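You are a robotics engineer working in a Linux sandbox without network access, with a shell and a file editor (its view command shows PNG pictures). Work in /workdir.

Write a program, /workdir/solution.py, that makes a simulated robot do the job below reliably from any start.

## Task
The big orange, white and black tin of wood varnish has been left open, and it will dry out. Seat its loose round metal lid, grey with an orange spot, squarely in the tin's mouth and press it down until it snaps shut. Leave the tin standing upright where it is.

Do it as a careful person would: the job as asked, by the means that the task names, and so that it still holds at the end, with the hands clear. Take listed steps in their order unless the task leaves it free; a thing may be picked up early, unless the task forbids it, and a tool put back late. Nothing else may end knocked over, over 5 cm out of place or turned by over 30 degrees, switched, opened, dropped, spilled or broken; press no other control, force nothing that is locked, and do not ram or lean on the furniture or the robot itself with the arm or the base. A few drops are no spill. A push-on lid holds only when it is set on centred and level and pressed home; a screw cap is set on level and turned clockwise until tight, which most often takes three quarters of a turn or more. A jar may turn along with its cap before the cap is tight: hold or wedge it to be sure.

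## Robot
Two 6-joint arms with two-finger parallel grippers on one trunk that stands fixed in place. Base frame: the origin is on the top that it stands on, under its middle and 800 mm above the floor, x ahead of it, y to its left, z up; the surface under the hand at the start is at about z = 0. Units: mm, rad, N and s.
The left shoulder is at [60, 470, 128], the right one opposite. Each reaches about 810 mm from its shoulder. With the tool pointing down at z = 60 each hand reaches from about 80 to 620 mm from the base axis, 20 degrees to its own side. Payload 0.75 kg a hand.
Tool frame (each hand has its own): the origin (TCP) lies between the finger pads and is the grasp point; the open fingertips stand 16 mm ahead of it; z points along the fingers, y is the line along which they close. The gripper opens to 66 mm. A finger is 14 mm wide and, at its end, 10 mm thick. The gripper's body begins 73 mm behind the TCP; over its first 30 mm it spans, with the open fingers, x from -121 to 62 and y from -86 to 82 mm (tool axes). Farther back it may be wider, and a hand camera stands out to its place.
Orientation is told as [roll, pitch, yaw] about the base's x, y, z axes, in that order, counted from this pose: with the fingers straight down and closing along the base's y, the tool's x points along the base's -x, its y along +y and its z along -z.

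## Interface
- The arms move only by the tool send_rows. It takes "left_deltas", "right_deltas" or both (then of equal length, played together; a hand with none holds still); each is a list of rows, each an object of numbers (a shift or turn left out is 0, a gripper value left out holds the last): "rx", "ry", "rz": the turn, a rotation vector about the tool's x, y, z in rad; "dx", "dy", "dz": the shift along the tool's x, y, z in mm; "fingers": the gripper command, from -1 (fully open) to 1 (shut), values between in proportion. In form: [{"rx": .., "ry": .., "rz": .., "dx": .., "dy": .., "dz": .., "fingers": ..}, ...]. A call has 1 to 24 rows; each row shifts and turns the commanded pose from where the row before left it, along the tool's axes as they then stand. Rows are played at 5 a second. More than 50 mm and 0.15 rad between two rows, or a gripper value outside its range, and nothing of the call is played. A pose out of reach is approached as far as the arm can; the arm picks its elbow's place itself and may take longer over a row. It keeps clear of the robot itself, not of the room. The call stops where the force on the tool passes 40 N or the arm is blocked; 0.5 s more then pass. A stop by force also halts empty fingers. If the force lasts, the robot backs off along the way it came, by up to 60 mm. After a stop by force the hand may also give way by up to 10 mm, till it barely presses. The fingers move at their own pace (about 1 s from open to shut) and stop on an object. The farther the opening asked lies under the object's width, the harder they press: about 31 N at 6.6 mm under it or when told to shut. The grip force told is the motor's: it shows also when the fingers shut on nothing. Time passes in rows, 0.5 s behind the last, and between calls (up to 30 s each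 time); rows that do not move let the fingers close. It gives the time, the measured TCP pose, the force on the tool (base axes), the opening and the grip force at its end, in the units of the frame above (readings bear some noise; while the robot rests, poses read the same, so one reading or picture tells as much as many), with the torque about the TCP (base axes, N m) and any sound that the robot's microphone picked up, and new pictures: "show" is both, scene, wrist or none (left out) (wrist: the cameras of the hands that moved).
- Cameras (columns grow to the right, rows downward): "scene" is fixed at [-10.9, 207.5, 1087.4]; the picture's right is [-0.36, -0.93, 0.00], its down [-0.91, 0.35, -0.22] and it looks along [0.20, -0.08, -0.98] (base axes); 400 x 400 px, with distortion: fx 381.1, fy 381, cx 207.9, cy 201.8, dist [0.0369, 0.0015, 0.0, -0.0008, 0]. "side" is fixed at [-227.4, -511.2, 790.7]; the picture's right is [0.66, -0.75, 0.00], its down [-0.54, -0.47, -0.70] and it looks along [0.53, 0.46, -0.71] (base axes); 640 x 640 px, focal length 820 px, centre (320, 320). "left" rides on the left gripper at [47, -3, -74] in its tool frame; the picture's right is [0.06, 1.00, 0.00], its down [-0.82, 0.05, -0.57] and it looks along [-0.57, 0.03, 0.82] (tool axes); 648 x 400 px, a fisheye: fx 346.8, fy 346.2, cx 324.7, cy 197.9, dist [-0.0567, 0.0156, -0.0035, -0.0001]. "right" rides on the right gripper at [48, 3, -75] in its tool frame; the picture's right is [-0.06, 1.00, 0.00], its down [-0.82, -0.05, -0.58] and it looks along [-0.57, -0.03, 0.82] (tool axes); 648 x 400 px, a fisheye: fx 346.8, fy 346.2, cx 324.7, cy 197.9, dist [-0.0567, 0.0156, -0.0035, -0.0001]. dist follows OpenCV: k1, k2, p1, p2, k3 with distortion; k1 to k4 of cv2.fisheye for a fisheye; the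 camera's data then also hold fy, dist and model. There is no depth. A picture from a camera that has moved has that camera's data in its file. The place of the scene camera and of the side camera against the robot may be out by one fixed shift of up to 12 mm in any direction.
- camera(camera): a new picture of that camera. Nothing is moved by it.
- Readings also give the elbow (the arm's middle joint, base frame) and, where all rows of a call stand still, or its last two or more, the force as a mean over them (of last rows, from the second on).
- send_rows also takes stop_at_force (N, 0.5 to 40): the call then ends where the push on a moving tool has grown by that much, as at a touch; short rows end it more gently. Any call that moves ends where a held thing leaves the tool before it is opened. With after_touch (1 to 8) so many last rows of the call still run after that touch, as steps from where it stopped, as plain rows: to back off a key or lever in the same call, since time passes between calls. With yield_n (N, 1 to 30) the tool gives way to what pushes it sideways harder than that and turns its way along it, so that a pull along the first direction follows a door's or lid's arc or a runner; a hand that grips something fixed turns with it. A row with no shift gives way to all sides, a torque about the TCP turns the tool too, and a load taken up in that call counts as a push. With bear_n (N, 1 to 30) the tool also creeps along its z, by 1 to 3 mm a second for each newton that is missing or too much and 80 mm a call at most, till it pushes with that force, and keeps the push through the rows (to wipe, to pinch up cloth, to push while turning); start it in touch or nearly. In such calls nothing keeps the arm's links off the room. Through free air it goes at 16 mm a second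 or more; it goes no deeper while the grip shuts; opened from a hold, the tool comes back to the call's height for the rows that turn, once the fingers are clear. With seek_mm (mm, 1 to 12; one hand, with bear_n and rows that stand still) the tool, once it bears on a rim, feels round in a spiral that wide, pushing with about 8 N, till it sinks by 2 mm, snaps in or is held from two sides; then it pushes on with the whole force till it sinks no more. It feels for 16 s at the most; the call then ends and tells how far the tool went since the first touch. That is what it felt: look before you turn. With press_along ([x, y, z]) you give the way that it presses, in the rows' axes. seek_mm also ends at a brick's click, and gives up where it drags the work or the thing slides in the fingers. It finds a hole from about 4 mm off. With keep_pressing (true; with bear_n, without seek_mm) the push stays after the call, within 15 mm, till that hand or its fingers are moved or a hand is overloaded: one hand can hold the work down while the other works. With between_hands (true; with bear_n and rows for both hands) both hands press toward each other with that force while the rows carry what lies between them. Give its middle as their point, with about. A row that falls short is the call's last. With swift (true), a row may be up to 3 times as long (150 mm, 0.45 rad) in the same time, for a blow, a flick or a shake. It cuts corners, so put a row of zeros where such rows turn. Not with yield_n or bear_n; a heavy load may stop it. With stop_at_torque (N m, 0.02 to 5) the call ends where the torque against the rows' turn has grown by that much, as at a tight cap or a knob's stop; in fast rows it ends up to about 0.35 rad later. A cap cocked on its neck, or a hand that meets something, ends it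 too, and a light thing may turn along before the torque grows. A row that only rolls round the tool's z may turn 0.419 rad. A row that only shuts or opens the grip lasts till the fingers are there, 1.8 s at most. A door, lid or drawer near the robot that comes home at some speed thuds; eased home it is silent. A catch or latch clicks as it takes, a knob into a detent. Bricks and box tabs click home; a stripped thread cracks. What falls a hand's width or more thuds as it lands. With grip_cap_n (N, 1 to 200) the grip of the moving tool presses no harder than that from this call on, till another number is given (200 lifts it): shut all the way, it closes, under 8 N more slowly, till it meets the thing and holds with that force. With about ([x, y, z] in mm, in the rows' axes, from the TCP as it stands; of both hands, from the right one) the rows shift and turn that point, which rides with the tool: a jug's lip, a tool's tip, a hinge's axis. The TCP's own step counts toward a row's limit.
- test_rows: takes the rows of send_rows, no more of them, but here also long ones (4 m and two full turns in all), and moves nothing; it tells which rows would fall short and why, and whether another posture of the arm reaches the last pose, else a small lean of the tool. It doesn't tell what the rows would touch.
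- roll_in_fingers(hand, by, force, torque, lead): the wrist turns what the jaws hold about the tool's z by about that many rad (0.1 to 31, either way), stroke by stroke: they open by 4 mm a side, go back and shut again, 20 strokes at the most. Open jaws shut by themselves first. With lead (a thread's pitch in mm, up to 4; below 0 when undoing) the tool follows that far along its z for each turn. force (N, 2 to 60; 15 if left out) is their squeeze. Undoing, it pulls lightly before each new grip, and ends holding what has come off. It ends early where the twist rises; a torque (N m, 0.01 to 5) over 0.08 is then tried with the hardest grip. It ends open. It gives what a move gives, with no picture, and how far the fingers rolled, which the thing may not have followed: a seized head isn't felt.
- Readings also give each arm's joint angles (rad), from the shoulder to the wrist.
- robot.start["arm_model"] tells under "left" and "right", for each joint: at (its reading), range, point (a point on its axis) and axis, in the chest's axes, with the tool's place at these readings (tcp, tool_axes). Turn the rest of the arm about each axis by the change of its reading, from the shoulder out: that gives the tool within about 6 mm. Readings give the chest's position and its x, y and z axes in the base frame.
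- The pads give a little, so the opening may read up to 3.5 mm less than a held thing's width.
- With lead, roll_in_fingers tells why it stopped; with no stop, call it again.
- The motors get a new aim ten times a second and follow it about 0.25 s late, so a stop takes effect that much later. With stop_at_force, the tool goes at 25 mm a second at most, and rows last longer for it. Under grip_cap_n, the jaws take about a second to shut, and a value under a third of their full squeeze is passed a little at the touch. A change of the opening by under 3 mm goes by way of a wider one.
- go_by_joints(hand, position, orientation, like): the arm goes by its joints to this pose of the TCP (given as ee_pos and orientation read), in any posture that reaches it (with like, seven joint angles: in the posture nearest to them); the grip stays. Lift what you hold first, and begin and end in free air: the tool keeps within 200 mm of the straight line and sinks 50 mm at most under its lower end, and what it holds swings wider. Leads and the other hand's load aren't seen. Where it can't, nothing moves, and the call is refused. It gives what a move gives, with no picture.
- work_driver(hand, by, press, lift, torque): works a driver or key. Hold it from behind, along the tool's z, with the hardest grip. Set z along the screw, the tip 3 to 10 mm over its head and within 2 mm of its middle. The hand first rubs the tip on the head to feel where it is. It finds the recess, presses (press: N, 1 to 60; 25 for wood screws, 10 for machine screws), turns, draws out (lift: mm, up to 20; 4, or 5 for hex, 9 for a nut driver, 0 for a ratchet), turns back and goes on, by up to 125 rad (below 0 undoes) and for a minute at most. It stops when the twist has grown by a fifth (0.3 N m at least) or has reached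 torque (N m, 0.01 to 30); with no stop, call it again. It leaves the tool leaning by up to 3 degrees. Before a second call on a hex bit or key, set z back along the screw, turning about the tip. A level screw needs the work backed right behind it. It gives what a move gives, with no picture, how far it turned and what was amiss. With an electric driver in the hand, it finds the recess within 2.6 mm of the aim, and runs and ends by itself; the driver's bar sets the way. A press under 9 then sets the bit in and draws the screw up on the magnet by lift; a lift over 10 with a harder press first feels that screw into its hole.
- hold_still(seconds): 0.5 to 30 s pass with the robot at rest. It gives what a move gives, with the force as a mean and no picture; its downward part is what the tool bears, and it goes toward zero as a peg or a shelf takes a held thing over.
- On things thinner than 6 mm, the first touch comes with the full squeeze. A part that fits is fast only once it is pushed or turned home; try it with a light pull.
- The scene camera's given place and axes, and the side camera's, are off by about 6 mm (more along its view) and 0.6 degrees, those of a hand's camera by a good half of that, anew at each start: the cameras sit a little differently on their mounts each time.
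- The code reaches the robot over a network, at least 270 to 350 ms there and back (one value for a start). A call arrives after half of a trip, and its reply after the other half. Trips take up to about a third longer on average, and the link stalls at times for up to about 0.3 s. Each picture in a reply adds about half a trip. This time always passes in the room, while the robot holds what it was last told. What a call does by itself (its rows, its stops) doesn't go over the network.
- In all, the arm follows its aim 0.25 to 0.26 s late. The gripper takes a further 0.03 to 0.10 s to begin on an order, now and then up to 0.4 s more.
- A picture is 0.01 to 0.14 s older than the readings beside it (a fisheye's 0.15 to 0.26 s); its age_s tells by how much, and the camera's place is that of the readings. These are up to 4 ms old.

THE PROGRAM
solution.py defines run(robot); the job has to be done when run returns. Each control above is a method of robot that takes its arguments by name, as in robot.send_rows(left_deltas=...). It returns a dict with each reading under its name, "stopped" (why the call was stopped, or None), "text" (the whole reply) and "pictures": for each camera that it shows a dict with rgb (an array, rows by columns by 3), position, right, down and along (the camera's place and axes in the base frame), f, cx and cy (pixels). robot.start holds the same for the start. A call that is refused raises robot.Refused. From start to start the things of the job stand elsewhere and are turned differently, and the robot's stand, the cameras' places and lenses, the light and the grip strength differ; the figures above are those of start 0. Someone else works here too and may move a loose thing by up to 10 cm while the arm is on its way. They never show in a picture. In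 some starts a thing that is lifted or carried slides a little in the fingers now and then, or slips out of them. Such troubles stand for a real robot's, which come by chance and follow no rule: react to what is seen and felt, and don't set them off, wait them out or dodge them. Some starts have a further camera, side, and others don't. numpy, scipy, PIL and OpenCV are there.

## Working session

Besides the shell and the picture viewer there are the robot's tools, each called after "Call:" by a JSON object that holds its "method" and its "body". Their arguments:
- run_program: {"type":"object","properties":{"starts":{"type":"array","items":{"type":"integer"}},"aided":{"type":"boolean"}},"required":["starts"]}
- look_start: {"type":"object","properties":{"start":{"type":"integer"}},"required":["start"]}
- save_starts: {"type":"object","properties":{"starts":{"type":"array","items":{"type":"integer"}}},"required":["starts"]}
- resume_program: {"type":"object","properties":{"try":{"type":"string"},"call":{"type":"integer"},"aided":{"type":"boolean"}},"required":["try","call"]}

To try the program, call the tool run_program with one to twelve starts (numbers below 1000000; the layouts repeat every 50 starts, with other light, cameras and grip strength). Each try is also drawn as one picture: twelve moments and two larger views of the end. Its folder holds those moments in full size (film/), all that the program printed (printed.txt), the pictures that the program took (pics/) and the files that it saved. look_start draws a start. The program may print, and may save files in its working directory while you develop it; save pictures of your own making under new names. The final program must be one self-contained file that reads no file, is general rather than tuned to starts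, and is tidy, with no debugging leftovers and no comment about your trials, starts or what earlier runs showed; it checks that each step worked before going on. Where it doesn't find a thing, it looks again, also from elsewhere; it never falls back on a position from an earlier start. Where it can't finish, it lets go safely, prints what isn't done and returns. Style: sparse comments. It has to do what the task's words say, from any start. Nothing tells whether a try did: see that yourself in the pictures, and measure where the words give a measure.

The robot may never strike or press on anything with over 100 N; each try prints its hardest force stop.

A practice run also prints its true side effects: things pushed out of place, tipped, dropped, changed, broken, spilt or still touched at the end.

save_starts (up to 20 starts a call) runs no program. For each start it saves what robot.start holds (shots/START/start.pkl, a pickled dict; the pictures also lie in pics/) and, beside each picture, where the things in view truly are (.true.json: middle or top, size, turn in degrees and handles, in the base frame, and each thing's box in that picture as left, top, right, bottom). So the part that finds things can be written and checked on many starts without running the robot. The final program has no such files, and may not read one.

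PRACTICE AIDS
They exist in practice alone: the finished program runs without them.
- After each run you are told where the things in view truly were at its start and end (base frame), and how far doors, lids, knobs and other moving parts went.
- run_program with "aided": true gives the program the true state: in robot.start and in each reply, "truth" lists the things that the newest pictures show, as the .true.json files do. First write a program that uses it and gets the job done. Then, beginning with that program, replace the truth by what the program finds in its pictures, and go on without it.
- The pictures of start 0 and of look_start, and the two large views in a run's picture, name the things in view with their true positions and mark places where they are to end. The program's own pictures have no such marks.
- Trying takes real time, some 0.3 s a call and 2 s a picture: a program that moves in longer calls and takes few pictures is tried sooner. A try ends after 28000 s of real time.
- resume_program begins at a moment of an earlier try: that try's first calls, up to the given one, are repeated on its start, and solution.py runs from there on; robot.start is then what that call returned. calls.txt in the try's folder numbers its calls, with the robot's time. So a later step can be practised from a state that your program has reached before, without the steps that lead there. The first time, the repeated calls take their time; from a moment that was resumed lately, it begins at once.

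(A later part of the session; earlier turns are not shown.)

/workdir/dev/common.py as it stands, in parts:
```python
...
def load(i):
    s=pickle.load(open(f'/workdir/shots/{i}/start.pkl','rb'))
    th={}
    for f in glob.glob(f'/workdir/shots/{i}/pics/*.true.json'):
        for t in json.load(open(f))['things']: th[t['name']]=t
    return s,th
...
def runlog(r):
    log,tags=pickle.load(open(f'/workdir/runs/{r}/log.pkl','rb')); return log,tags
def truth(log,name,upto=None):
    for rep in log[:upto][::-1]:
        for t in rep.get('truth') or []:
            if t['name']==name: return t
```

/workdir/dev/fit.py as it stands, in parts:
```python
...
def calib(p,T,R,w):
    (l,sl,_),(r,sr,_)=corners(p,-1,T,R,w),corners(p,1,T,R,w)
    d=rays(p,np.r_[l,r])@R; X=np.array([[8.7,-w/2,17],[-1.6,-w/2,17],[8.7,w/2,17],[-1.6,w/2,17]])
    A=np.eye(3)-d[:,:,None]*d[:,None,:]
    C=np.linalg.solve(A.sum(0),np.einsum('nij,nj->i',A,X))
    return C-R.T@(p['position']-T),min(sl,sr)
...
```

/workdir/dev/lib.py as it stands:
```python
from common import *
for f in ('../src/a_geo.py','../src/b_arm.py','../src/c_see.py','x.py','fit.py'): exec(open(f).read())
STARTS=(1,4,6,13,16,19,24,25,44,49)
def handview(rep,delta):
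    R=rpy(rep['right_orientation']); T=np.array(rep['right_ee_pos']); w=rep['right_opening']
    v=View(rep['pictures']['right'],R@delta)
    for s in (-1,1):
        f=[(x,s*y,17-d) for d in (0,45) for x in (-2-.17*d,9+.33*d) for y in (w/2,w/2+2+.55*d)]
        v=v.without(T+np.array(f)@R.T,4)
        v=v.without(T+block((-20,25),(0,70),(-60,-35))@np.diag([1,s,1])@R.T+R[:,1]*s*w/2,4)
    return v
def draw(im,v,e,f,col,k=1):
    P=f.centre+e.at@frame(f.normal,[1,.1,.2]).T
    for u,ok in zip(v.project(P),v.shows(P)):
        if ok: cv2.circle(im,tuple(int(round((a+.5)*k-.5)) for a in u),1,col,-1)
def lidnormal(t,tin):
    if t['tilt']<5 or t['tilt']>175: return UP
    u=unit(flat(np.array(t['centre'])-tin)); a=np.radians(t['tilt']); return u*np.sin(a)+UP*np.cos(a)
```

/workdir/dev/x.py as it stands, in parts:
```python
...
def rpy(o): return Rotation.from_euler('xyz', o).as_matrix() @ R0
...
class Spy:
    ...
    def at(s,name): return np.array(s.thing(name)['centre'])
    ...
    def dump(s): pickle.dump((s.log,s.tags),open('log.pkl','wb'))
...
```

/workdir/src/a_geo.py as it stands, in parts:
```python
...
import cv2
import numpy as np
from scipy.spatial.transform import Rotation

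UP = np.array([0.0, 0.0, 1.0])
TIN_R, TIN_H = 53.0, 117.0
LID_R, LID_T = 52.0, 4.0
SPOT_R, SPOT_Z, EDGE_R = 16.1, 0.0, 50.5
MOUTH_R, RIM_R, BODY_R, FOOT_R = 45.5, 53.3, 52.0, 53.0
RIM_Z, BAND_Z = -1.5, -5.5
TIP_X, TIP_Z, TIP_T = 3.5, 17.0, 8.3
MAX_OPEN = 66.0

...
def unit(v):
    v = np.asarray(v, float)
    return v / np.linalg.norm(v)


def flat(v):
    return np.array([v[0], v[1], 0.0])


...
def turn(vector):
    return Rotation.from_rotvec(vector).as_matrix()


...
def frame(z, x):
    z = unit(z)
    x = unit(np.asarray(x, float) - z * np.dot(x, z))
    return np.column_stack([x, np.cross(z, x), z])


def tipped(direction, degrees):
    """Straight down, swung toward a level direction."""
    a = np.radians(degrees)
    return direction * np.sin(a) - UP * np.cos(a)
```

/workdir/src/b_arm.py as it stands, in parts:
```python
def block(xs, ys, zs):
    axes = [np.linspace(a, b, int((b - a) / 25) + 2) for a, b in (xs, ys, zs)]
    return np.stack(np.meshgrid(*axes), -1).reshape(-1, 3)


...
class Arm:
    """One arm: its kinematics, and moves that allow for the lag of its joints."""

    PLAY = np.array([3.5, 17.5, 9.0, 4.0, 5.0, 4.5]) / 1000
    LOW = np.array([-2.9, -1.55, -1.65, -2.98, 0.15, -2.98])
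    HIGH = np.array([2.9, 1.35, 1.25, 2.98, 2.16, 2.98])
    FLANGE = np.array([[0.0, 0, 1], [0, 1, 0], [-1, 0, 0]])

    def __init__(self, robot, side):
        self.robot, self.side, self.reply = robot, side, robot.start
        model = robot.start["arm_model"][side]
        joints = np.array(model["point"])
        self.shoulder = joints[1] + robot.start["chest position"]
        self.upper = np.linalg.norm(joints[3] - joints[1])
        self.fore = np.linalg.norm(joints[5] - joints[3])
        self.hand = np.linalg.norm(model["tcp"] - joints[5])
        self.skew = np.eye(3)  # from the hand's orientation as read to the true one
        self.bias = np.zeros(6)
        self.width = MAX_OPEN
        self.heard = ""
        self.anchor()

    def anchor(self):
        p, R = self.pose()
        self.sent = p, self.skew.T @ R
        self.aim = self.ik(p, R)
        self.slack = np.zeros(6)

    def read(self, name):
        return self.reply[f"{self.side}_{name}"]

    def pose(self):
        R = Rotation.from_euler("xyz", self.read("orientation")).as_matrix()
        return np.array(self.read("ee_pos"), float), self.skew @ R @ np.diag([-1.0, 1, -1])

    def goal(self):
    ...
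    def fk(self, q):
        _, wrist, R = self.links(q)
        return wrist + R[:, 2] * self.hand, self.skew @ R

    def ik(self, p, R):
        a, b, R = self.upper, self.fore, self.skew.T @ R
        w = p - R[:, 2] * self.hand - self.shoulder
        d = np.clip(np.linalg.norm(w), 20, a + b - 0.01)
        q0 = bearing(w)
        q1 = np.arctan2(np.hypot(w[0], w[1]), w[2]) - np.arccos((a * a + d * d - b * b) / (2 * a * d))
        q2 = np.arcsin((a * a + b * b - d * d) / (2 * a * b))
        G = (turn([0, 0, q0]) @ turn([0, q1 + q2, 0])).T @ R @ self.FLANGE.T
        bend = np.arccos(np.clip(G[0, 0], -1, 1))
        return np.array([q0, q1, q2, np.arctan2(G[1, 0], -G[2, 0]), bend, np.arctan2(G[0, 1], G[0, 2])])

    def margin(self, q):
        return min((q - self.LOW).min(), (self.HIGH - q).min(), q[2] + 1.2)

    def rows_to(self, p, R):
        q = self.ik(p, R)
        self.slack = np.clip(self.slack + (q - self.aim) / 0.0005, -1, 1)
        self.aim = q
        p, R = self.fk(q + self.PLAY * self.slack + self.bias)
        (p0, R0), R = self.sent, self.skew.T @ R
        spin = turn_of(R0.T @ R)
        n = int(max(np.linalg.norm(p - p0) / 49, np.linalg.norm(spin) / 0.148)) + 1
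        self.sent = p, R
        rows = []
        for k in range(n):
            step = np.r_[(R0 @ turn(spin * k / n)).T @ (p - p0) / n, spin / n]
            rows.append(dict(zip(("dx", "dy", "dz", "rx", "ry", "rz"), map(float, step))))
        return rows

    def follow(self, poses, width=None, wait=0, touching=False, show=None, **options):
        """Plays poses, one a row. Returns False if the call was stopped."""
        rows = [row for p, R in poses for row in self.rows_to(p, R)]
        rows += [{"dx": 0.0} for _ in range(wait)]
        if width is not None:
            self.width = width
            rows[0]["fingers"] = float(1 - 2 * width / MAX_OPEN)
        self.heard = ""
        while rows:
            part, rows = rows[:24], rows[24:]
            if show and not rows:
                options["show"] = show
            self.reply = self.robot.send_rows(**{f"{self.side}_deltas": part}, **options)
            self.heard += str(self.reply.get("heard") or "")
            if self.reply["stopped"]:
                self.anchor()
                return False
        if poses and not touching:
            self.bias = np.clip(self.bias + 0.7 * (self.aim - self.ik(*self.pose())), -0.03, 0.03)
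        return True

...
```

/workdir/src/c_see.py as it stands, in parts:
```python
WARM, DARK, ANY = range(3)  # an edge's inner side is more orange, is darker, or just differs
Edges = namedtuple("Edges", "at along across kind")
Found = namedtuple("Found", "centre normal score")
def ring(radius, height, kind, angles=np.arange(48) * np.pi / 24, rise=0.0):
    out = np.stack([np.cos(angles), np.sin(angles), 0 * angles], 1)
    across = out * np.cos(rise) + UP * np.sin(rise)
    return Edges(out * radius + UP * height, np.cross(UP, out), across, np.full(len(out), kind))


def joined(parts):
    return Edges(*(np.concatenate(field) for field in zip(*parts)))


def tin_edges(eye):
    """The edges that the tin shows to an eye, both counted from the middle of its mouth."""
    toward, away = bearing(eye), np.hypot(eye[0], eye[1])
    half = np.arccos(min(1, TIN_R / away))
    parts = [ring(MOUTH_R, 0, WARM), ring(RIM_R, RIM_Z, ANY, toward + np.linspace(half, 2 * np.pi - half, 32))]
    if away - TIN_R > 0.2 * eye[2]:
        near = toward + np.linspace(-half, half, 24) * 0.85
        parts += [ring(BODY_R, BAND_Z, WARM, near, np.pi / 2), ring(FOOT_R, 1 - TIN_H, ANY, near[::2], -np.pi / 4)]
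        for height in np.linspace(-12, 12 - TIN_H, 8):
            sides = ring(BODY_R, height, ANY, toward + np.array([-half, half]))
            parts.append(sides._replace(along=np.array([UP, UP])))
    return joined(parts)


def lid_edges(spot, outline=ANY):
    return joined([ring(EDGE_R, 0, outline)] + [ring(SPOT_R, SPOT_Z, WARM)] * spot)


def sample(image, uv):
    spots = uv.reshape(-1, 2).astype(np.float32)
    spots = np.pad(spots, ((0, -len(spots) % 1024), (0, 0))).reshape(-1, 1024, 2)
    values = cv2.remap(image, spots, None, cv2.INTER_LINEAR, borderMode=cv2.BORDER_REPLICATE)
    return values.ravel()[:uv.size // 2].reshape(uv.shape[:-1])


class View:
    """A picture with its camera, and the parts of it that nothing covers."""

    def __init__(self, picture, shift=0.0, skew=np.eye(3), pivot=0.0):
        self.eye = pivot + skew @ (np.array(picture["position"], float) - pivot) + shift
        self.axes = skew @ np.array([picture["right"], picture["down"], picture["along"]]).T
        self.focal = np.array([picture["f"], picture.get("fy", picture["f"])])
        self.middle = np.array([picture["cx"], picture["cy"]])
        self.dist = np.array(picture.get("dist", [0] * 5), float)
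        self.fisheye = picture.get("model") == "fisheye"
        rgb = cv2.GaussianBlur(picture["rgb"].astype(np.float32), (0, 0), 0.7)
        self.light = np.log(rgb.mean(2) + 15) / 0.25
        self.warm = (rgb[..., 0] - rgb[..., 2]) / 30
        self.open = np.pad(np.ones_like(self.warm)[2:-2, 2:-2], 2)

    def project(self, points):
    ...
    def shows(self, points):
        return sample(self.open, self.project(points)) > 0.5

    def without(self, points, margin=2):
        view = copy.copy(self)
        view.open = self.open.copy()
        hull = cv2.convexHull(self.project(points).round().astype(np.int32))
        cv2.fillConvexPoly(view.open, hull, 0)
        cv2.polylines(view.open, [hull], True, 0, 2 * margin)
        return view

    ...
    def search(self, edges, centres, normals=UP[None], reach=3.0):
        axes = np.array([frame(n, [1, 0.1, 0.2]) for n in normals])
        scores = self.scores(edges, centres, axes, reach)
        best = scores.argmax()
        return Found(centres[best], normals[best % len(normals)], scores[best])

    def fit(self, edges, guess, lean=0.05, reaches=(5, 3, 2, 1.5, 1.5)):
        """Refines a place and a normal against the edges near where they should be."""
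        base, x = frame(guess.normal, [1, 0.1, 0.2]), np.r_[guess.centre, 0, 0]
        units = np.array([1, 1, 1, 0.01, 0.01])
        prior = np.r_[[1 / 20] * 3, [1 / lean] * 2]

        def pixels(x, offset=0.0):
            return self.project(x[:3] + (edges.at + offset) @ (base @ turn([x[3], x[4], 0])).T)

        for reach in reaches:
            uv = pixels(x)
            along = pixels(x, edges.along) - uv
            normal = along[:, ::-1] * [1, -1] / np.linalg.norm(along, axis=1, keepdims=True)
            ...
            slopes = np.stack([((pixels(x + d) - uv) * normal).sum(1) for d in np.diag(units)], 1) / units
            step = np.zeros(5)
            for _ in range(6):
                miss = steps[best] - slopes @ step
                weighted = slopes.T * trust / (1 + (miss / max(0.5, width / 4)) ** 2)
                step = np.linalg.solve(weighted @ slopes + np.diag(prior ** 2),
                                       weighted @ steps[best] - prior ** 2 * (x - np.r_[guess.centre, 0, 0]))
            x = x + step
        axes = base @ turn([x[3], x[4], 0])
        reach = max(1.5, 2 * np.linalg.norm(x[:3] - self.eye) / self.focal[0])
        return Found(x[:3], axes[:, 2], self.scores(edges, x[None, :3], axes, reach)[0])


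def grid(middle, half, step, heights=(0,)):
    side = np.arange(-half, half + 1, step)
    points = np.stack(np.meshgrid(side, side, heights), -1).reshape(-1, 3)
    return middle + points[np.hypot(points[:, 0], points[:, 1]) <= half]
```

```bash
cd /workdir/dev; sed -i 's/^MOUTH_R, RIM_R, BODY_R, FOOT_R = .*/MOUTH_R, RIM_R, BODY_R, FOOT_R = 45.7, 53.2, 51.9, 52.0/; s/^RIM_Z, BAND_Z = .*/RIM_Z, BAND_Z = 0.0, -3.8/' ../src/a_geo.py
python3 - <<'E'
s=open('lib.py').read()
s=s.replace("block((-20,25),(0,70),(-60,-35))","block((-20,18),(0,70),(-60,-42))")
open('lib.py','w').write(s)
E
cat > l7.py <<'E'
from lib import *
import pickle
out={}
for s in STARTS:
    log,tags=runlog(f'017_start{s}'); st=log[0]
    delta,q=calib(st['pictures']['right'],np.array(st['right_ee_pos']),rpy(st['right_orientation']),66)
    top=flat(truth(log,'wood varnish tin')['centre'])+UP*117; L=truth(log,'lid'); lc=np.array(L['centre']); ln=lidnormal(L,top); sp=L['tilt']<170
    for t in tags:
        rep=log[tags[t]]; v=handview(rep,delta); vt=v; l=None
        if lc[2]>100:
            g=v.search(lid_edges(True),grid(lc,40,2.5,np.arange(-18,19,6.)),reach=2); l=v.fit(lid_edges(True),g,lean=.1)
            if l.score<.35: continue
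            vt=v.without(l.centre+ring(52,0,0).at@frame(l.normal,[1,0,0]).T,1)
            g=vt.search(tin_edges(v.eye-top),grid(top+l.centre-lc-UP*2,12,2,[-3,0,3]),l.normal[None],reach=2)
            f=vt.fit(tin_edges(v.eye-g.centre),g,lean=.02)
        else:
            g=v.search(tin_edges(v.eye-top),grid(top,40,3,np.arange(-24,19,6.)),reach=2.5); f=v.fit(tin_edges(v.eye-g.centre),g,lean=.1)
            if f.score>.4:
                B=turn(np.cross(UP,f.normal))
                g=v.search(lid_edges(sp),grid(f.centre+B@(lc-top),15,2,[-6,0,6]),(B@ln)[None],reach=2); l=v.fit(lid_edges(sp),g,lean=.1)
        if f.score<.35: continue
        msg=''
        if l is not None and l.score>.45:
            d=l.centre-f.centre; h=d@f.normal; d0=lc-top
            sp_only=v.fit(ring(16.1,0,WARM),l,lean=.1) if sp else l; ed=v.fit(ring(EDGE_R,0,ANY),l,lean=.1); ray=unit(l.centre-v.eye)
            msg='lid %.2f dh %.1f dD %.1f ang %.1f | spot-edge range %.1f of %.0f  dn'%(l.score,h-d0[2],np.sqrt(d@d-h*h)-np.hypot(*d0[:2]),np.degrees(np.arccos(l.normal@f.normal)-np.arccos(ln[2])),(sp_only.centre-ed.centre)@ray,np.linalg.norm(l.centre-v.eye))
        else: l=None
        print(s,t,'%.2f'%f.score,f.centre-top,np.degrees(f.normal[:2]),msg)
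        out.setdefault(s,[]).append(dict(t=t,rep={k:x for k,x in rep.items() if k!='pictures'},tin=tuple(f),lid=l and tuple(l),top=top,lc=lc,ln=ln,eye=v.eye))
pickle.dump(out,open('fits.pkl','wb'))
E
python3 l7.py
```

```text
1 first 0.81 [ 2.  11.  -0.5] [ 1.  -1.7] lid 0.66 dh 1.1 dD 0.9 ang -0.1 | spot-edge range -7.7 of 379  dn
1 over 0.78 [-3.4 10.2 -3.2] [ 1.2 -3.4] lid 0.51 dh -5.6 dD -1.2 ang 1.3 | spot-edge range -3.8 of 315  dn
1 obl-50 0.65 [ 4.5  5.7 -5.6] [-2.  -1.9] 
1 obl30 0.80 [ 2.4  9.8 -6.2] [-0.1 -3. ] lid 0.73 dh -3.0 dD -0.8 ang 0.9 | spot-edge range 13.9 of 292  dn
1 close 0.87 [-8.   2.  -8.6] [ 2.3 -0.2] 
1 lay 0.69 [  4.4   1.3 -11.3] [-1.5  0.3] 
4 first 0.83 [-3.5 17.2 -3.1] [ 3.6 -0.9] lid 0.89 dh 19.5 dD 6.3 ang 4.6 | spot-edge range 8.9 of 417  dn
4 over 0.78 [-2.8 14.3 -5.3] [ 2.5 -3.4] lid 0.92 dh 9.8 dD 3.7 ang 7.4 | spot-edge range 2.2 of 353  dn
4 obl-50 0.72 [ 6.8  9.2 -3.8] [-1.2 -2.7] lid 0.83 dh -10.6 dD 8.7 ang 0.5 | spot-edge range -1.7 of 385  dn
4 obl30 0.78 [-2.6 15.  -7.3] [-0.2 -2.3] lid 0.89 dh -6.3 dD -0.1 ang 0.3 | spot-edge range -0.1 of 298  dn
4 lay 0.73 [  2.2   9.6 -10.9] [-1.6 -1.7] 
6 first 0.77 [  7.2 -14.8  -5.6] [4.  4.2] lid 0.79 dh 3.6 dD -0.3 ang 0.2 | spot-edge range -10.1 of 304  dn
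6 over 0.81 [  9.7 -10.4  -2.5] [1.6 3.8] lid 0.83 dh -0.0 dD -0.3 ang 0.2 | spot-edge range -6.2 of 246  dn
6 obl-50 0.77 [  4.6 -12.7  -8.8] [-0.9  1.4] lid 0.77 dh 0.5 dD -1.7 ang 1.0 | spot-edge range -1.5 of 214  dn
6 close 0.60 [ 4.4 -9.8 -8.4] [0.3 0.3] lid 0.79 dh 3.9 dD -1.5 ang 1.2 | spot-edge range -1.2 of 173  dn
6 lay 0.58 [-8.1 -1.1 -9.6] [0.3 3.4] 
13 first 0.89 [-27.7   7.2  10.8] [ 8.5 -0. ] 
13 over 0.82 [-25.6  -5.9  -2.6] [4.2 1.8] 
13 obl-50 0.49 [-15.9  12.2   7.3] [1.  1.5] lid 0.81 dh 0.4 dD -7.7 ang 6.7 | spot-edge range -5.8 of 278  dn
13 obl30 0.64 [-16.2  -0.4  -0.7] [-0.7 -4.6] 
13 close 0.81 [ 11.5 -29.4 -18.7] [5.3 0.2] 
13 lay 0.39 [17.9 16.1 19.1] [0.3 1.1] 
16 first 0.86 [-7.6 -1.1  3.3] [ 0.1 -0.8] lid 0.92 dh -15.9 dD 1.3 ang 1.5 | spot-edge range -1.3 of 447  dn
16 over 0.91 [ 1.2  0.5 -0. ] [1.6 0.2] lid 0.92 dh -8.6 dD 2.1 ang 2.8 | spot-edge range -0.6 of 380  dn
16 obl-50 0.76 [2.6 1.3 3. ] [2.4 0.8] lid 0.87 dh -8.7 dD -2.2 ang 5.7 | spot-edge range -0.8 of 312  dn
16 obl30 0.82 [-2.2  1.5  1.7] [1.7 1.4] lid 0.82 dh 5.1 dD -0.0 ang 1.3 | spot-edge range 2.1 of 339  dn
16 lay 0.70 [5.4 4.2 2.4] [3.6 0.9] lid 0.66 dh -7.9 dD 2.9 ang 2.3 | spot-edge range -1.9 of 215  dn
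19 first 0.85 [-13.3 -11.4  -0.1] [1.7 0.3] lid 0.96 dh -8.4 dD 0.7 ang 1.9 | spot-edge range -12.3 of 435  dn
19 over 0.83 [-10.9 -13.7  -3.2] [ 3.5 -0.3] lid 0.96 dh -0.4 dD 3.3 ang 4.5 | spot-edge range -9.7 of 376  dn
19 obl-50 0.49 [-0.7  8.7  7.3] [-4.1 -2.7] 
19 obl30 0.82 [-3.1 -1.9  8.3] [ 4.  -3.7] lid 0.92 dh -10.1 dD -2.2 ang 9.5 | spot-edge range -5.2 of 308  dn
19 lay 0.71 [ 6.2  9.9 11.8] [-1.8 -7.5] 
24 first 0.88 [-6.1  5.2  2. ] [ 0.4 -0.5] 
24 over 0.85 [-7.2 -0.6 -4.3] [ 1.9 -0.8] lid 0.72 dh 6.8 dD -1.7 ang 6.3 | spot-edge range -12.3 of 353  dn
24 obl-50 0.72 [1.1 2.4 0.7] [ 1.6 -0.3] 
24 obl30 0.75 [-1.3  3.6 -0.4] [ 0.9 -0. ] lid 0.64 dh -5.4 dD -0.9 ang 2.0 | spot-edge range 0.4 of 335  dn
24 lay 0.72 [ 5.2  2.5 -0.5] [ 2.5 -0.2] 
25 first 0.82 [ 10.1 -11.2  -5.2] [1.3 1.4] 
25 over 0.83 [10.7 -7.  -4.2] [1.7 4.8] 
25 obl-50 0.62 [ -7.1 -11.7 -12.9] [4.4 5.3] lid 0.60 dh -1.7 dD 0.4 ang -0.2 | spot-edge range 6.7 of 297  dn
25 obl30 0.72 [ 6.2 -9.1 -3.5] [-0.8  6.5] lid 0.66 dh -2.4 dD -1.7 ang -0.7 | spot-edge range -1.8 of 274  dn
25 close 0.79 [-3.4  0.7 -4.7] [4. 3.] lid 0.61 dh 1.8 dD 0.1 ang 0.2 | spot-edge range 0.6 of 201  dn
25 lay 0.69 [-16.5  -1.9 -12.7] [6.3 4.5] lid 0.84 dh 5.5 dD 2.5 ang -0.8 | spot-edge range -14.4 of 219  dn
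44 first 0.45 [ 5.2  4.7 -2.5] [ 1.4 -1. ] lid 0.87 dh -0.7 dD -0.5 ang 0.0 | spot-edge range -4.6 of 298  dn
44 over 0.38 [3.6 3.3 3.2] [1.1 1.6] lid 0.83 dh -3.2 dD -1.1 ang 0.0 | spot-edge range -5.3 of 237  dn
44 obl-50 0.53 [ 5.1 -2.2 -4. ] [ 0.3 -0.2] lid 0.60 dh -4.7 dD -4.9 ang 1.5 | spot-edge range 10.3 of 242  dn
44 obl30 0.74 [ 5.4  5.4 -3.9] [-0.4 -0.1] lid 0.93 dh -1.3 dD 1.6 ang 0.9 | spot-edge range -4.1 of 240  dn
44 close 0.50 [ 1.8  1.4 -4. ] [-0.5 -1.9] lid 0.72 dh 1.1 dD -1.3 ang 0.6 | spot-edge range 0.7 of 177  dn
49 first 0.77 [26.   9.5  1. ] [-6.1 -3.5] lid 0.82 dh -0.9 dD 0.1 ang 0.2 | spot-edge range -8.4 of 291  dn
49 over 0.79 [20.9 -0.1 -7.9] [-5.5  6.1] lid 0.81 dh 0.2 dD -1.3 ang 0.2 | spot-edge range -6.6 of 249  dn
49 obl-50 0.71 [ -8.8 -17.6 -43. ] [-1.1  5.5] lid 0.68 dh 3.6 dD 1.4 ang 0.9 | spot-edge range -8.6 of 268  dn
```

```bash
cd /workdir/dev; sed -i 's/16.1, 0.0, 50.5/16.1, 0.0, 49.6/' ../src/a_geo.py; python3 l7.py >/dev/null; cat > l8.py <<'E'
from lib import *
from scipy.optimize import least_squares
F=pickle.load(open('fits.pkl','rb'))
class Rb: pass
for s,V in F.items():
    r=Rb(); r.start=runlog(f'017_start{s}')[0][0]; A=Arm(r,'right')
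    def res(x,detail=False):
        out=[]
        for o in V:
            p=np.array(o['rep']['right_ee_pos']); R=rpy(o['rep']['right_orientation']); q=A.ik(p,R)
            p1,R1=A.fk(q+x[:6]); M=R1@R.T
            c=p1+M@(o['tin'][0]-p); n=M@o['tin'][1]; ray=unit(o['tin'][0]-o['eye']); e=c-o['top']; e=e-ray*(e@ray)*.5
            obl=np.hypot(*ray[:2]); w=1/(.7+2.5*(obl<.4))
            y=0
            if o['lid'] and np.hypot(*(o['lc']-o['top'])[:2])>40:
                l=p1+M@(o['lid'][0]-p)-o['lc']; rl=unit(o['lid'][0]-o['eye']); l=l-rl*(l@rl)*.8
            else: l=np.zeros(3)
            out.append(np.r_[e/1.5,np.degrees(n[:2])*w,l/1.5])
        out=np.array(out)
        return out if detail else np.r_[out.ravel(),x/.06]
    x=least_squares(res,np.zeros(6),loss='soft_l1').x
    r0=res(np.zeros(6),1); r1=res(x,1)
    print(s,np.degrees(x),'before',np.linalg.norm(r0[:,:3],axis=1)*1.5,'after',np.linalg.norm(r1[:,:3],axis=1)*1.5,'n',np.linalg.norm(r1[:,3:5],axis=1))
E
python3 l8.py
```

```text
1 [-0.5  0.9 -1.5 -0.7  2.7  0.9] before [11.2 11.1  7.9 11.8 11.9 11.1] after [2.6 1.3 3.4 2.  2.7 3.2] n [0.7 0.6 0.6 1.3 1.3 1. ]
4 [-0.3  0.2 -1.2 -1.1  2.9  1.1] before [17.4 15.2 11.2 16.7 13.1] after [1.6 1.4 1.6 1.  2.8] n [1.3 0.9 2.  0.5 2.1]
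6 [ 0.4  0.3 -1.   1.5 -0.5 -0.9] before [16.7 14.4 16.1 13.7 10.5] after [3.  0.9 1.4 2.  6.1] n [0.3 0.3 0.9 1.8 3.2]
13 [ 2.2  1.3 -2.1 -5.9  0.7 -2.6] before [30.4 25.8 19.9 13.3 36.4 30.5] after [2.4 4.6 3.6 8.2 2.3 6.7] n [1.1 1.  9.  8.8 0.2 6.7]
16 [ 1.1 -0.7  0.3 -1.4 -0.8 -3. ] before [8.2 1.3 3.6 3.1 7.2] after [3.1 1.3 1.7 1.5 3.1] n [0.9 0.2 0.5 0.7 0.2]
19 [ 2.   0.5 -1.5 -3.1 -0.6  6.1] before [17.3 16.7 11.4  8.6 16.4] after [2.8 1.2 5.  2.4 0.9] n [0.1 0.6 5.8 0.6 1.7]
24 [ 0.8 -0.2 -0.4 -1.2  0.2 -2.2] before [8.2 7.4 2.7 3.9 5.7] after [2.3 1.1 2.2 1.4 2.6] n [0.4 0.2 0.4 0.3 0.6]
25 [-0.4 -1.3  0.8  2.7 -1.1 -5.8] before [15.5 13.1 17.6 11.3  3.8 16.4] after [0.7 1.4 2.5 1.5 2.4 7.2] n [0.8 0.8 0.1 0.3 1.  1.2]
44 [ 0.1  0.4 -1.2  0.3  1.7 -0.3] before [7.  4.5 7.4 8.4 3.3] after [0.9 2.8 2.1 1.9 1.4] n [0.9 0.5 2.  1.  1.9]
49 [-3.2 -1.4  1.3  6.7  0.8 -3.2] before [28.4 21.3 38.7] after [1.  0.2 4.9] n [0.9 0.5 2.3]
```

```bash
cd /workdir
python3 - <<'E'
s=open('src/b_arm.py').read()
s=s.replace('''        self.skew = np.eye(3)  # from the hand's orientation as read to the true one
''','''        self.offset = np.zeros(6)  # the true joint angles less those read
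''')
s=s.replace('''        p, R = self.pose()
        self.sent = p, self.skew.T @ R
        self.aim = self.ik(p, R)
''','''        self.sent = self.told(self.reply)
        self.aim = self.joints()
''')
s=s.replace('''    def pose(self):
        R = Rotation.from_euler("xyz", self.read("orientation")).as_matrix()
        return np.array(self.read("ee_pos"), float), self.skew @ R @ np.diag([-1.0, 1, -1])
''','''    def told(self, reply):
        R = Rotation.from_euler("xyz", reply[f"{self.side}_orientation"]).as_matrix()
        return np.array(reply[f"{self.side}_ee_pos"], float), R @ np.diag([-1.0, 1, -1])

    def joints(self, reply=None):
        return self.ik(*self.told(reply or self.reply)) + self.offset

    def pose(self, reply=None):
        return self.fk(self.joints(reply))
''')
s=s.replace("self.hand, self.skew @ R","self.hand, R").replace("a, b, R = self.upper, self.fore, self.skew.T @ R","a, b = self.upper, self.fore")
s=s.replace('''        return min((q - self.LOW).min(), (self.HIGH - q).min(), q[2] + 1.2)''','''        both = np.array([q, q - self.offset])
        return min((both - self.LOW).min(), (self.HIGH - both).min())''')
s=s.replace("LOW = np.array([-2.9, -1.55, -1.65,","LOW = np.array([-2.9, -1.55, -1.2,")
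s=s.replace('''self.fk(q + self.PLAY * self.slack + self.bias)
        (p0, R0), R = self.sent, self.skew.T @ R
''','''self.fk(q - self.offset + self.PLAY * self.slack + self.bias)
        p0, R0 = self.sent
''')
s=s.replace("self.aim - self.ik(*self.pose())","self.aim - self.joints()")
s=s.replace('''        self.heard = ""
        while rows:''','''        while rows:''')
open('src/b_arm.py','w').write(s)

s=open('src/c_see.py').read()
s=s.replace('''    def __init__(self, picture, shift=0.0, skew=np.eye(3), pivot=0.0):
        self.eye = pivot + skew @ (np.array(picture["position"], float) - pivot) + shift
        self.axes = skew @''','''    def __init__(self, picture, shift=0.0, spin=np.eye(3)):
        self.eye = spin @ picture["position"] + shift
        self.axes = spin @''')
s=s.replace("frame(n, [1, 0.1, 0.2])","facing(n)").replace("frame(guess.normal, [1, 0.1, 0.2])","facing(guess.normal)")
s=s.replace('''def fit(self, edges, guess, lean=0.05, reaches=(5, 3, 2, 1.5, 1.5)):
        """Refines a place and a normal against the edges near where they should be."""''','''def fit(self, edges, guess, lean=0.02, lift=20.0, reaches=(4, 3, 2, 1.5, 1.5)):
        """Refines a place and a normal; lean and lift tell how far off the normal and the height may be."""''')
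s=s.replace("prior = np.r_[[1 / 20] * 3, [1 / lean] * 2]","prior = 1 / np.array([20, 20, lift, lean, lean])")
s=s[:s.index('def grid(')]
s=s.replace('''        axes = np.array([facing(n) for n in normals])
        scores = self.scores(edges, centres, axes, reach)
        best = scores.argmax()
        return Found(centres[best], normals[best % len(normals)], scores[best])
''','''        scores = self.scores(edges, centres, np.array([facing(n) for n in normals]), reach)
        best = scores.argmax()
        return Found(centres[best % len(centres)], normals[best % len(normals)], scores[best])

    def rate(self, edges, found, reach=2.0):
        return self.search(edges, found.centre[None], found.normal[None], reach).score
''')
s=s.replace('''        axes = base @ turn([x[3], x[4], 0])
        reach = max(1.5, 2 * np.linalg.norm(x[:3] - self.eye) / self.focal[0])
        return Found(x[:3], axes[:, 2], self.scores(edges, x[None, :3], axes, reach)[0])
''','''        found = Found(x[:3], (base @ turn([x[3], x[4], 0]))[:, 2], 0.0)
        return found._replace(score=self.rate(edges, found))
''')
s=s.replace('''def lid_edges(spot, outline=ANY):
    return joined([ring(EDGE_R, 0, outline)] + [ring(SPOT_R, SPOT_Z, WARM)] * spot)
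''','''def finger_edges(width):
    parts, s = [], np.linspace(0.2, 0.8, 8)[:, None]
    for side in (-1, 1):
        corners = np.array([[10.0, 4.2, 11.8], [8.7, 0, TIP_Z], [-1.6, 0, TIP_Z], [-2.9, 0, 5.0]])
        corners = (corners + [0, width / 2, 0]) * [1, side, 1]
        outward = np.array([[0, 1.0, 1], [0, -1, 0], [0, -1, 0]]) * [1, side, 1]
        for a, b, out in zip(corners, corners[1:], outward):
            parts.append(Edges(a + (b - a) * s, unit(b - a) + 0 * s, unit(out) + 0 * s, np.full(len(s), DARK)))
    return joined(parts)


SPOT = ring(SPOT_R, 0, WARM)
LID_FACE = joined([ring(EDGE_R, 0, ANY), SPOT])
LID_BACK = ring(EDGE_R, 0, DARK)
TIN_TOP = joined([ring(MOUTH_R, 0, WARM), ring(RIM_R, 0, ANY)])
''')
s=s.replace("ring(RIM_R, RIM_Z, ANY","ring(RIM_R, 0, ANY")
open('src/c_see.py','w').write(s)

s=open('src/a_geo.py').read()
s=s.replace("import numpy as np\n","import numpy as np\nfrom scipy.optimize import least_squares\n")
s=s.replace("SPOT_R, SPOT_Z, EDGE_R = 16.1, 0.0, 49.6","SPOT_R, EDGE_R, FACE_Z = 16.1, 49.6, 3.0").replace("RIM_Z, BAND_Z = 0.0, -3.8","BAND_Z = -3.8")
s=s.replace('''def tipped(''','''def facing(normal):
    """The smallest turn that takes the vertical to a normal."""
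    x, y, z = normal
    k = 1 / (1 + z)
    return np.array([[1 - k * x * x, -k * x * y, x], [-k * x * y, 1 - k * y * y, y], [-x, -y, z]])


def tipped(''')
open('src/a_geo.py','w').write(s)
E
cat > src/d_find.py <<'E'
def grid(middle, half, step, heights=(0,)):
    side = np.arange(-(half // step), half // step + 1) * step
    points = np.stack(np.meshgrid(side, side, heights), -1).reshape(-1, 3)
    return middle + points[np.hypot(points[:, 0], points[:, 1]) <= half]


def outline(found, radius):
    return found.centre + ring(radius, 0, ANY).at @ facing(found.normal).T


def tin_hull(top):
    return np.vstack([top + ring(RIM_R, height, ANY).at for height in (0, -TIN_H / 2, -TIN_H)])


def locate(view, edges, near, reach, lift):
    """The best place for a level thing within reach of a point, and within lift of its height."""
    places = grid(near, reach, 5, np.arange(-(lift // 12), lift // 12 + 1) * 12)
    uv = view.project(places)
    inside = (np.abs(uv - view.middle) < view.middle + 20).all(1)
    places = places[inside & (np.hypot(places[:, 0], places[:, 1]) > POST_R + 20)]
    if not len(places):
        return Found(near, UP, 0.0)
    rough = view.search(edges, places, reach=4)
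    return view.search(edges, grid(rough.centre, 6, 2, np.array([-1, -0.5, 0, 0.5, 1]) * min(lift, 8)), reach=2)


def find_face(view, near, reach, lift, lean):
    """A level lid with its spot up."""
    lid = view.fit(LID_FACE, locate(view, LID_FACE, near, reach, lift), lean, lift / 4)
    return lid if lid.score > 0.5 and view.rate(SPOT, lid) > 0.5 else None


def find_back(view, near, reach, lift, lean):
    """A level lid with its plain side up."""
    lid = view.fit(LID_BACK, locate(view, LID_BACK, near, reach, lift), lean, lift / 4)
    face = view.project(grid(lid.centre, 36, 6))
    seen = sample(view.open, face) > 0.5
    if lid.score < 0.68 or seen.mean() < 0.7:
        return None
    return lid if np.ptp(sample(view.warm, face)[seen]) < 1.5 else None


def find_tin(view, near, reach, lift, lean):
    """The middle of the tin's mouth, and the lid if it lies on the tin."""
    lid = find_face(view, near + UP * FACE_Z, reach + TIN_R, lift, lean)
    if lid:
        view = view.without(outline(lid, EDGE_R + 0.5), 1)
        under = lid.centre - UP * FACE_Z
        tin = locate(view, tin_edges(view.eye - under), under, TIN_R + 8, 0)._replace(normal=lid.normal)
        lift, lean = 3.0, lean / 2
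    else:
        tin = locate(view, TIN_TOP, near, reach, lift)
    edges = tin_edges(view.eye - tin.centre)
    leans = np.array([unit(n) for n in grid(UP, 2 * lean, lean / 3)])
    tin = view.search(edges, tin.centre[None], leans @ facing(tin.normal).T) if edges.at[:, 2].min() < -9 else tin
    tin = view.fit(edges, tin, lean, lift / 4)
    return (tin if tin.score > (0.25 if lid else 0.5) else None), lid


def find_leaning(view, top, edges):
    around, tilt = (a.ravel() for a in np.meshgrid(np.radians(np.arange(0, 360, 3)), np.radians(np.arange(48, 91, 3))))
    out = np.stack([np.cos(around), np.sin(around), 0 * around], 1)
    normals = out * np.sin(tilt)[:, None] + UP * np.cos(tilt)[:, None]
    slopes = UP * np.sin(tilt)[:, None] - out * np.cos(tilt)[:, None]
    centres = top - UP * TIN_H + out * (TIN_R + 2 * LID_R * np.cos(tilt))[:, None] + slopes * LID_R + normals * FACE_Z
    sight = view.eye - centres
    shown = (sight * normals).sum(1) > 0.3 * np.linalg.norm(sight, axis=1)
    shown &= (sight * out).sum(1) > 0
    if not shown.any():
        return None
    return refit_leaning(view, view.search(edges, centres[shown], normals[shown]), edges)


def refit_leaning(view, lid, edges):
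    near = view.search(edges, grid(lid.centre, 8, 2, (-4, -2, 0, 2, 4)), lid.normal[None], 2)
    lid = view.fit(edges, near, 0.05, 2.0)
    if edges is LID_FACE:
        return lid if lid.score > 0.5 and view.rate(SPOT, lid) > 0.5 else None
    return lid if lid.score > 0.75 else None


E
sed -i 's/^MAX_OPEN = 66.0/MAX_OPEN = 66.0\nPOST_R = 55.0/' src/a_geo.py
cd dev; cat > lib.py <<'E'
from common import *
import time
for f in ('../src/a_geo.py','../src/b_arm.py','../src/c_see.py','../src/d_find.py','x.py','fit.py'): exec(open(f).read())
STARTS=(1,4,6,13,16,19,24,25,44,49)
class Rb:
    def __init__(s,start): s.start=start
def draw(im,v,e,f,col,k=1):
    P=f.centre+e.at@facing(f.normal).T
    for u,ok in zip(v.project(P),v.shows(P)):
        if ok: cv2.circle(im,tuple(int(round((a+.5)*k-.5)) for a in u),1,col,-1)
def lidnormal(t,tin):
    if t['tilt']<5 or t['tilt']>175: return UP
    u=unit(flat(np.array(t['centre'])-tin)); a=np.radians(t['tilt']); return u*np.sin(a)+UP*np.cos(a)
E
cat > l9.py <<'E'
from lib import *
E=[]
for i in range(60):
    s,th=load(i); p=s['pictures']['right']; R=rpy(s['right_orientation']); T=np.array(s['right_ee_pos'])
    d,q=calib(p,T,R,66)
    v=View(p,-R.T@T,R.T); e=finger_edges(66)
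    g=v.search(e,grid(np.zeros(3),10,1,np.arange(-9,10,1.5)),reach=.8); f=v.fit(e,g,1e-4,reaches=(1.2,.8,.6,.6))
    E.append(np.r_[-f.centre-d,q,f.score,v.rate(e,f,.6),d])
E=np.array(E); np.set_printoptions(precision=2); print(E[np.argsort(E[:,5])][:10]); g=E[:,5]>.8; print(g.sum(),E[g].mean(0),E[g].std(0))
E
time python3 l9.py
```

```text
[[ 0.19 -0.09  0.69  1.8   0.92  0.91  0.2  -0.97 -1.67]
 [ 0.2  -0.13  0.74  1.8   0.92  0.91 -2.13  0.45 -1.16]
 [ 0.16 -0.11  0.67  1.8   0.92  0.92 -0.22 -1.43  3.71]
 [ 0.2  -0.15  0.75  1.8   0.92  0.92  4.28  1.13  0.14]
 [ 0.13 -0.11  0.48  1.8   0.92  0.92 -2.39  2.22  3.22]
 [ 0.09 -0.06  0.67  1.8   0.92  0.92 -0.67 -1.98 -4.91]
 [ 0.2  -0.08  0.66  1.8   0.92  0.92  5.62 -0.93 -6.82]
 [ 0.17 -0.06  0.45  1.78  0.92  0.92 -4.16 -3.16  5.57]
 [ 0.22 -0.05  0.66  1.8   0.92  0.92 -0.09  0.06  3.57]
 [ 0.19  0.01  0.43  1.8   0.92  0.92  0.61  1.48 -0.66]]
60 [ 0.25 -0.08  0.44  1.78  0.92  0.92 -0.11 -0.06 -0.04] [0.3  0.32 0.93 0.13 0.   0.   2.76 2.14 3.43]
real	0m10.238s
user	0m8.807s
sys	0m1.541s
```

```bash
cd /workdir; cat > src/e_hand.py <<'E'
class Hand(Arm):
    """An arm with its camera, which picks its own poses and ways around the tin."""

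    CAMERA = np.array([48.0, 3.0, -75.0])
    SIGHT = frame([-np.sin(0.28), 0, np.cos(0.28)], [1, 0, 0])

    def __init__(self, robot, side):
        super().__init__(robot, side)
        self.mount = np.zeros(3)

    def view(self, reply=None):
        reply = reply or self.reply
        (p0, R0), (p, R) = self.told(reply), self.pose(reply)
        view = View(reply["pictures"][self.side], p - R @ R0.T @ p0 + R @ self.mount, R @ R0.T)
        half = reply[f"{self.side}_opening"] / 2
        finger = [(x, half + y, TIP_Z - d)
                  for d in (0, 45) for x in (-2 - 0.17 * d, 9 + 0.33 * d) for y in (0, 2 + 0.55 * d)]
        for part in (np.array(finger), block((-20, 18), (half, half + 70), (-60, -42))):
            for side in (-1, 1):
                view = view.without(p + part * [1, side, 1] @ R.T, 4)
        return view

    def find_mount(self, replies):
        """Where the camera truly sits, from where it sees the fingertips."""
        shifts = []
        for reply in replies:
            p, R = self.told(reply)
            view = View(reply["pictures"][self.side], -R.T @ p, R.T)
            edges = finger_edges(reply[f"{self.side}_opening"])
            rough = view.search(edges, grid(np.zeros(3), 11, 1, np.arange(-10.5, 11, 1.5)), reach=0.8)
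            tips = view.fit(edges, rough, 1e-4, reaches=(1.2, 0.8, 0.6, 0.6))
            if tips.score > 0.75:
                shifts.append(-tips.centre)
        if shifts:
            self.mount = np.median(shifts, 0)

    def find_offsets(self, replies, near, lift, lean):
        """Fits the joints' offsets to several looks at the tin. Returns the tin's place."""
        marks = []
        for reply in replies:
            view, (p, R) = self.view(reply), self.pose(reply)
            for k, found in enumerate(find_tin(view, near, 40 + lift, lift, lean)):
                if found and found.score > 0.5:
                    ray = unit(found.centre - view.eye)
                    marks.append((k, self.joints(reply) - self.offset, (found.centre - p) @ R, found.normal @ R, ray))
        if not marks:
            return None

        def misses(x):
            out = [x[:6] / [0.02, 0.03, 0.03, 0.07, 0.05, 0.07], (x[6:8] - x[8:]) / 100]
            for k, q, centre, normal, ray in marks:
                p, R = self.fk(q + x[:6])
                miss = p + R @ centre - np.r_[x[6 + 2 * k:8 + 2 * k], TIN_H + k * FACE_Z]
                out += [(miss - ray * (miss @ ray) / 2) / 1.5, (R @ normal)[:2] / (0.06 if ray[2] < -0.92 else 0.015)]
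            return np.concatenate(out)

        x = least_squares(misses, np.r_[self.offset, near[:2], near[:2]], loss="soft_l1", x_scale="jac").x
        self.aim = self.aim + x[:6] - self.offset
        self.offset = x[:6]
        return np.r_[x[6:8], TIN_H]

E
cd dev; sed -i "s#'../src/d_find.py',#'../src/d_find.py','../src/e_hand.py',#" lib.py; cat > l10.py <<'E'
from lib import *
cal={}
for s in STARTS:
    log,tags=runlog(f'017_start{s}'); H=Hand(Rb(log[0]),'right'); t0=time.time()
    top=flat(truth(log,'wood varnish tin')['centre'])+UP*117; L=truth(log,'lid'); lc=np.array(L['centre'])
    reps=[log[tags[t]] for t in ('first','obl-50','obl30') if t in tags]
    H.find_mount(reps); tin=H.find_offsets(reps,top+[5,5,0],36,.1); o1=H.offset; tin=H.find_offsets(reps,tin,12,.05)
    print(s,'off',np.degrees(o1),np.degrees(H.offset),'tin',tin-top,'%.1fs'%(time.time()-t0))
    cal[s]=(H.offset,H.mount,tin)
    for t in tags:
        v=H.view(log[tags[t]]); f,l=find_tin(v,tin,30,12,.04); kind='top'
        if not l: l=find_leaning(v,f.centre if f else tin,LID_FACE); kind='lean'
        vt=v.without(tin_hull(f.centre if f else tin)); c=flat(tin)+UP*3
        if not l: l=find_face(vt,c,250,12,.02); kind='face'
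        if not l: l=find_back(vt,c,250,12,.02); kind='back'
        m='   %-7s'%t+(' tin %.2f %s %s'%(f.score,f.centre-tin,np.degrees(f.normal[:2])) if f else ' no tin')
        if l: m+=' | %s %.2f rel %s tilt %.1f/%d'%(kind,l.score,l.centre-(f.centre if f else tin)-(lc-top),np.degrees(np.arccos(l.normal[2])),L['tilt'])
        print(m)
pickle.dump(cal,open('cal.pkl','wb'))
E
time python3 l10.py
```

```text
1 off [ 0.   0.2 -0.9 -0.1  2.8  0.6] [-0.  -0.1 -0.8 -1.   2.9  1.4] tin [-5.1 -4.6  0. ] 4.4s
   first   tin 0.80 [-1.9 -0.8 -0.9] [ 2.4 -0.2]
   over    tin 0.85 [2.5 0.8 1.2] [ 0.5 -0.2]
   obl-50  tin 0.70 [-0.2  0.9 -3. ] [-0.5 -0.2]
   obl30   tin 0.85 [2.6 1.7 2.2] [-0.  -0.4] | lean 0.77 rel [-2.  -0.4 -0.1] tilt 67.5/67
   close   tin 0.89 [1.9 3.6 1.4] [ 0.1 -1.1]
   lay     no tin | top 0.70 rel [   5.8 -175.8  106.4] tilt 14.3/67
4 off [ 0.   0.2 -1.6 -0.8  3.4  0.9] [-0.  -0.6 -0.3 -1.   2.6  1.6] tin [-6.5 -0.4  0. ] 3.2s
   first   tin 0.83 [-0.5  0.  -1.1] [1.8 0.5] | back 0.89 rel [ 1.8 -3.1  7.5] tilt 1.0/180
   over    tin 0.81 [-0.4  0.2 -1. ] [ 2.6 -0.6] | back 0.92 rel [ 2.  -1.   0.2] tilt 0.4/180
   obl-50  tin 0.77 [-0.3  0.2 -0.6] [ 0.3 -1.1]
   obl30   tin 0.80 [0.8 0.5 0.6] [-0.1  0.3] | back 0.89 rel [ 0.7 -1.7 -1.7] tilt 0.0/180
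   close   no tin | back 0.88 rel [ 1.  -0.3  1.9] tilt 1.2/180
   lay     tin 0.25 [ 76.  -17.2  31.3] [-5.1  9.1] | top 0.76 rel [-119.8 -131.7  118.2] tilt 11.9/180
6 off [ 0.  -0.4  0.1  1.8 -0.8 -2.2] [ 0.  -0.8 -0.3  0.4 -0.8  0.4] tin [ 6.3 -6.3  0. ] 1.9s
   first   tin 0.78 [-0.2 -0.6  1.5] [-0.3  1.1] | top 0.80 rel [-0.2 -0.9  0.6] tilt 0.8/0
   over    tin 0.82 [1.3 3.1 4.1] [-0.6  0.4] | top 0.83 rel [-0.3 -0.3  0.9] tilt 0.4/0
   obl-50  tin 0.80 [ 0.7  0.7 -1.3] [-1.5  0.1] | top 0.73 rel [-1.3  2.   0.9] tilt 0.3/0
   close   tin 0.78 [3.2 1.7 0.7] [-0.1 -1.1] | top 0.75 rel [-3.7  2.2  1.9] tilt 0.6/0
   lay     no tin
13 off [-0.3 -9.6 10.4 -0.5 -0.9 -5.4] [ -0.4 -10.4  11.2   0.   -1.4  -6.2] tin [-45.9 -43.5   0. ] 3.4s
   first   tin 0.88 [-1.2  0.2 12.5] [ 2.9 -0.8]
   over    tin 0.87 [ 16.7 -19.1 -12.7] [2.  1.2]
   obl-50  tin 0.56 [-2.4 10.9 -4.2] [-0.1  0.2] | lean 0.81 rel [-2.4  3.6  5.7] tilt 82.5/76
   obl30   tin 0.58 [ -0.6 -15.7  -4.5] [-4.   7.2]
   close   no tin
   lay     no tin | top 0.65 rel [18.1 35.3 37.9] tilt 16.3/76
16 off [ 0.1 -0.  -0.5 -0.9 -0.2 -5.1] [-0.  -0.5 -0.1 -1.7 -0.4 -3.2] tin [ 6.7 -3.6  0. ] 3.6s
   first   tin 0.87 [-0.3 -0.8  2.1] [-1.4 -0.7] | back 0.92 rel [-0.7 -3.6 -4.7] tilt 0.4/180
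   over    tin 0.91 [1.4 0.2 0.8] [ 0.3 -0.2] | back 0.92 rel [-1.6 -0.6  1.1] tilt 0.4/180
   obl-50  tin 0.80 [ 0.3  0.2 -1.2] [-0.1 -0.3] | back 0.87 rel [-1.9 -0.1  1.8] tilt 0.1/180
   obl30   tin 0.87 [0.7 1.4 1.1] [0.2 0.4]
   close   no tin
   lay     tin 0.25 [ 21.8 -33.8  -8.8] [-2.5 -2.5] | top 0.50 rel [-105.5   64.   116.6] tilt 2.9/180
19 off [ 0.   9.6 -3.5 -3.3  0.6  3. ] [-0.  -0.5 -0.6 -3.5 -0.8  5.7] tin [ 9.8 -4.1  0. ] 3.4s
   first   tin 0.87 [-0.2 -0.4  0.8] [-0.8 -0.2] | face 0.96 rel [ 0.9 -2.8 -0.4] tilt 0.3/0
   over    tin 0.86 [ 0.9  0.1 -1.9] [ 1.7 -0.8] | face 0.96 rel [ 0.2 -2.3  3.8] tilt 0.5/0
   obl-50  tin 0.73 [-1.2  1.1 -1.9] [ 0.5 -1.6]
   obl30   tin 0.87 [ 1.5  1.3 -0.2] [-0.2  0.2] | face 0.93 rel [-0.9 -4.7 -4.7] tilt 0.6/0
   close   no tin | face 0.93 rel [ 1.7 -1.8  2. ] tilt 0.6/0
   lay     no tin | top 0.68 rel [-65.6 -54.6 139.2] tilt 13.2/0
24 off [ 0.   0.1 -0.5 -0.4  0.5 -2.3] [-0.  -0.4 -0.4 -1.5  0.4 -2.6] tin [ 2.4 -4.6  0. ] 3.9s
   first   tin 0.90 [-0.6 -0.4  1.9] [-0.9 -0.2]
   over    tin 0.87 [0.7 1.2 1. ] [0.4 0. ] | face 0.77 rel [ 2.3 -0.7  1.9] tilt 0.1/0
   obl-50  tin 0.79 [-0.   0.3 -1.8] [ 0.2 -0.4]
   obl30   tin 0.78 [1.5 1.3 1.4] [-0.   0.1] | face 0.66 rel [-4.3 -0.7 -7.1] tilt 0.5/0
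   close   no tin | face 0.86 rel [2.  2.  2.5] tilt 1.1/0
   lay     tin 0.30 [ 13.3 -18.4   6.1] [1.8 1.7] | top 0.88 rel [   4.  -148.4  118.6] tilt 2.2/0
25 off [-0.  -0.  -0.9  2.7 -0.4 -5.9] [-0.  -0.  -0.9  2.7 -0.4 -5.8] tin [0.2 3.  0. ] 3.8s
   first   tin 0.83 [-0.2  0.1  1.1] [ 1.5 -0.1]
   over    tin 0.85 [0.  1.6 2.4] [0.3 1.2]
   obl-50  tin 0.64 [-1.   0.7 -2.3] [ 0.8 -0.4]
   obl30   tin 0.76 [1.6 0.7 1.6] [ 0.1 -0.1] | lean 0.72 rel [-0.7 -0.7  1.5] tilt 82.4/82
   close   tin 0.35 [ -5.7   5.9 -10. ] [ 8.  -1.4] | top 0.54 rel [-31.3 -23.6  69.5] tilt 8.5/82
   lay     tin 0.43 [ 13.7 -18.6   8.2] [-1.9 -0.2] | top 0.70 rel [-46.  -35.9  68.8] tilt 3.9/82
44 off [ 0.  -0.2 -0.5  0.7  0.9  0.3] [ 0.  -0.  -0.6  0.8  1.1  0.2] tin [-1.1  4.   0. ] 3.0s
   first   tin 0.49 [-1.9 -0.5  0.7] [ 1.2 -1.3] | top 0.87 rel [-0.6  0.6  1. ] tilt 1.8/0
   over    tin 0.42 [-1.9 -2.2  1.1] [ 0.7 -1.6] | top 0.84 rel [-0.8  0.6  0.9] tilt 1.8/0
   obl-50  tin 0.44 [-0.3 -2.4 -2.6] [1.3 2.6] | top 0.62 rel [-1.8  2.8  1.1] tilt 1.1/0
   obl30   tin 0.79 [-0.1 -0.1 -0. ] [1.3 0.5] | top 0.93 rel [-1.1 -0.4  1.3] tilt 0.8/0
   close   tin 0.56 [-0.8  0.4 -2. ] [-0.1 -1.1] | top 0.79 rel [ 0.2 -0.4  1.5] tilt 1.7/0
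   lay     no tin
49 off [ -0.1  -1.2   1.4   9.4   0.7 -28.9] [-0.  -0.3 -0.1  4.   2.2 -0.1] tin [-2.7  0.9  0. ] 1.9s
   first   tin 0.79 [ 0.3  0.3 -0.3] [-0.4  0.4] | top 0.85 rel [-0.5 -0.9  1.2] tilt 0.3/0
   over    tin 0.81 [-5.8 -2.9 -5.4] [-0.5  1.4] | top 0.83 rel [-0.5  0.   1.1] tilt 1.2/0
   obl-50  tin 0.74 [-22.5  -5.2 -16. ] [1.2 1.9] | top 0.62 rel [-0.4  3.   1.5] tilt 3.5/0
   close   no tin
   lay     no tin
real	1m20.633s
user	1m14.467s
sys	0m12.161s
```

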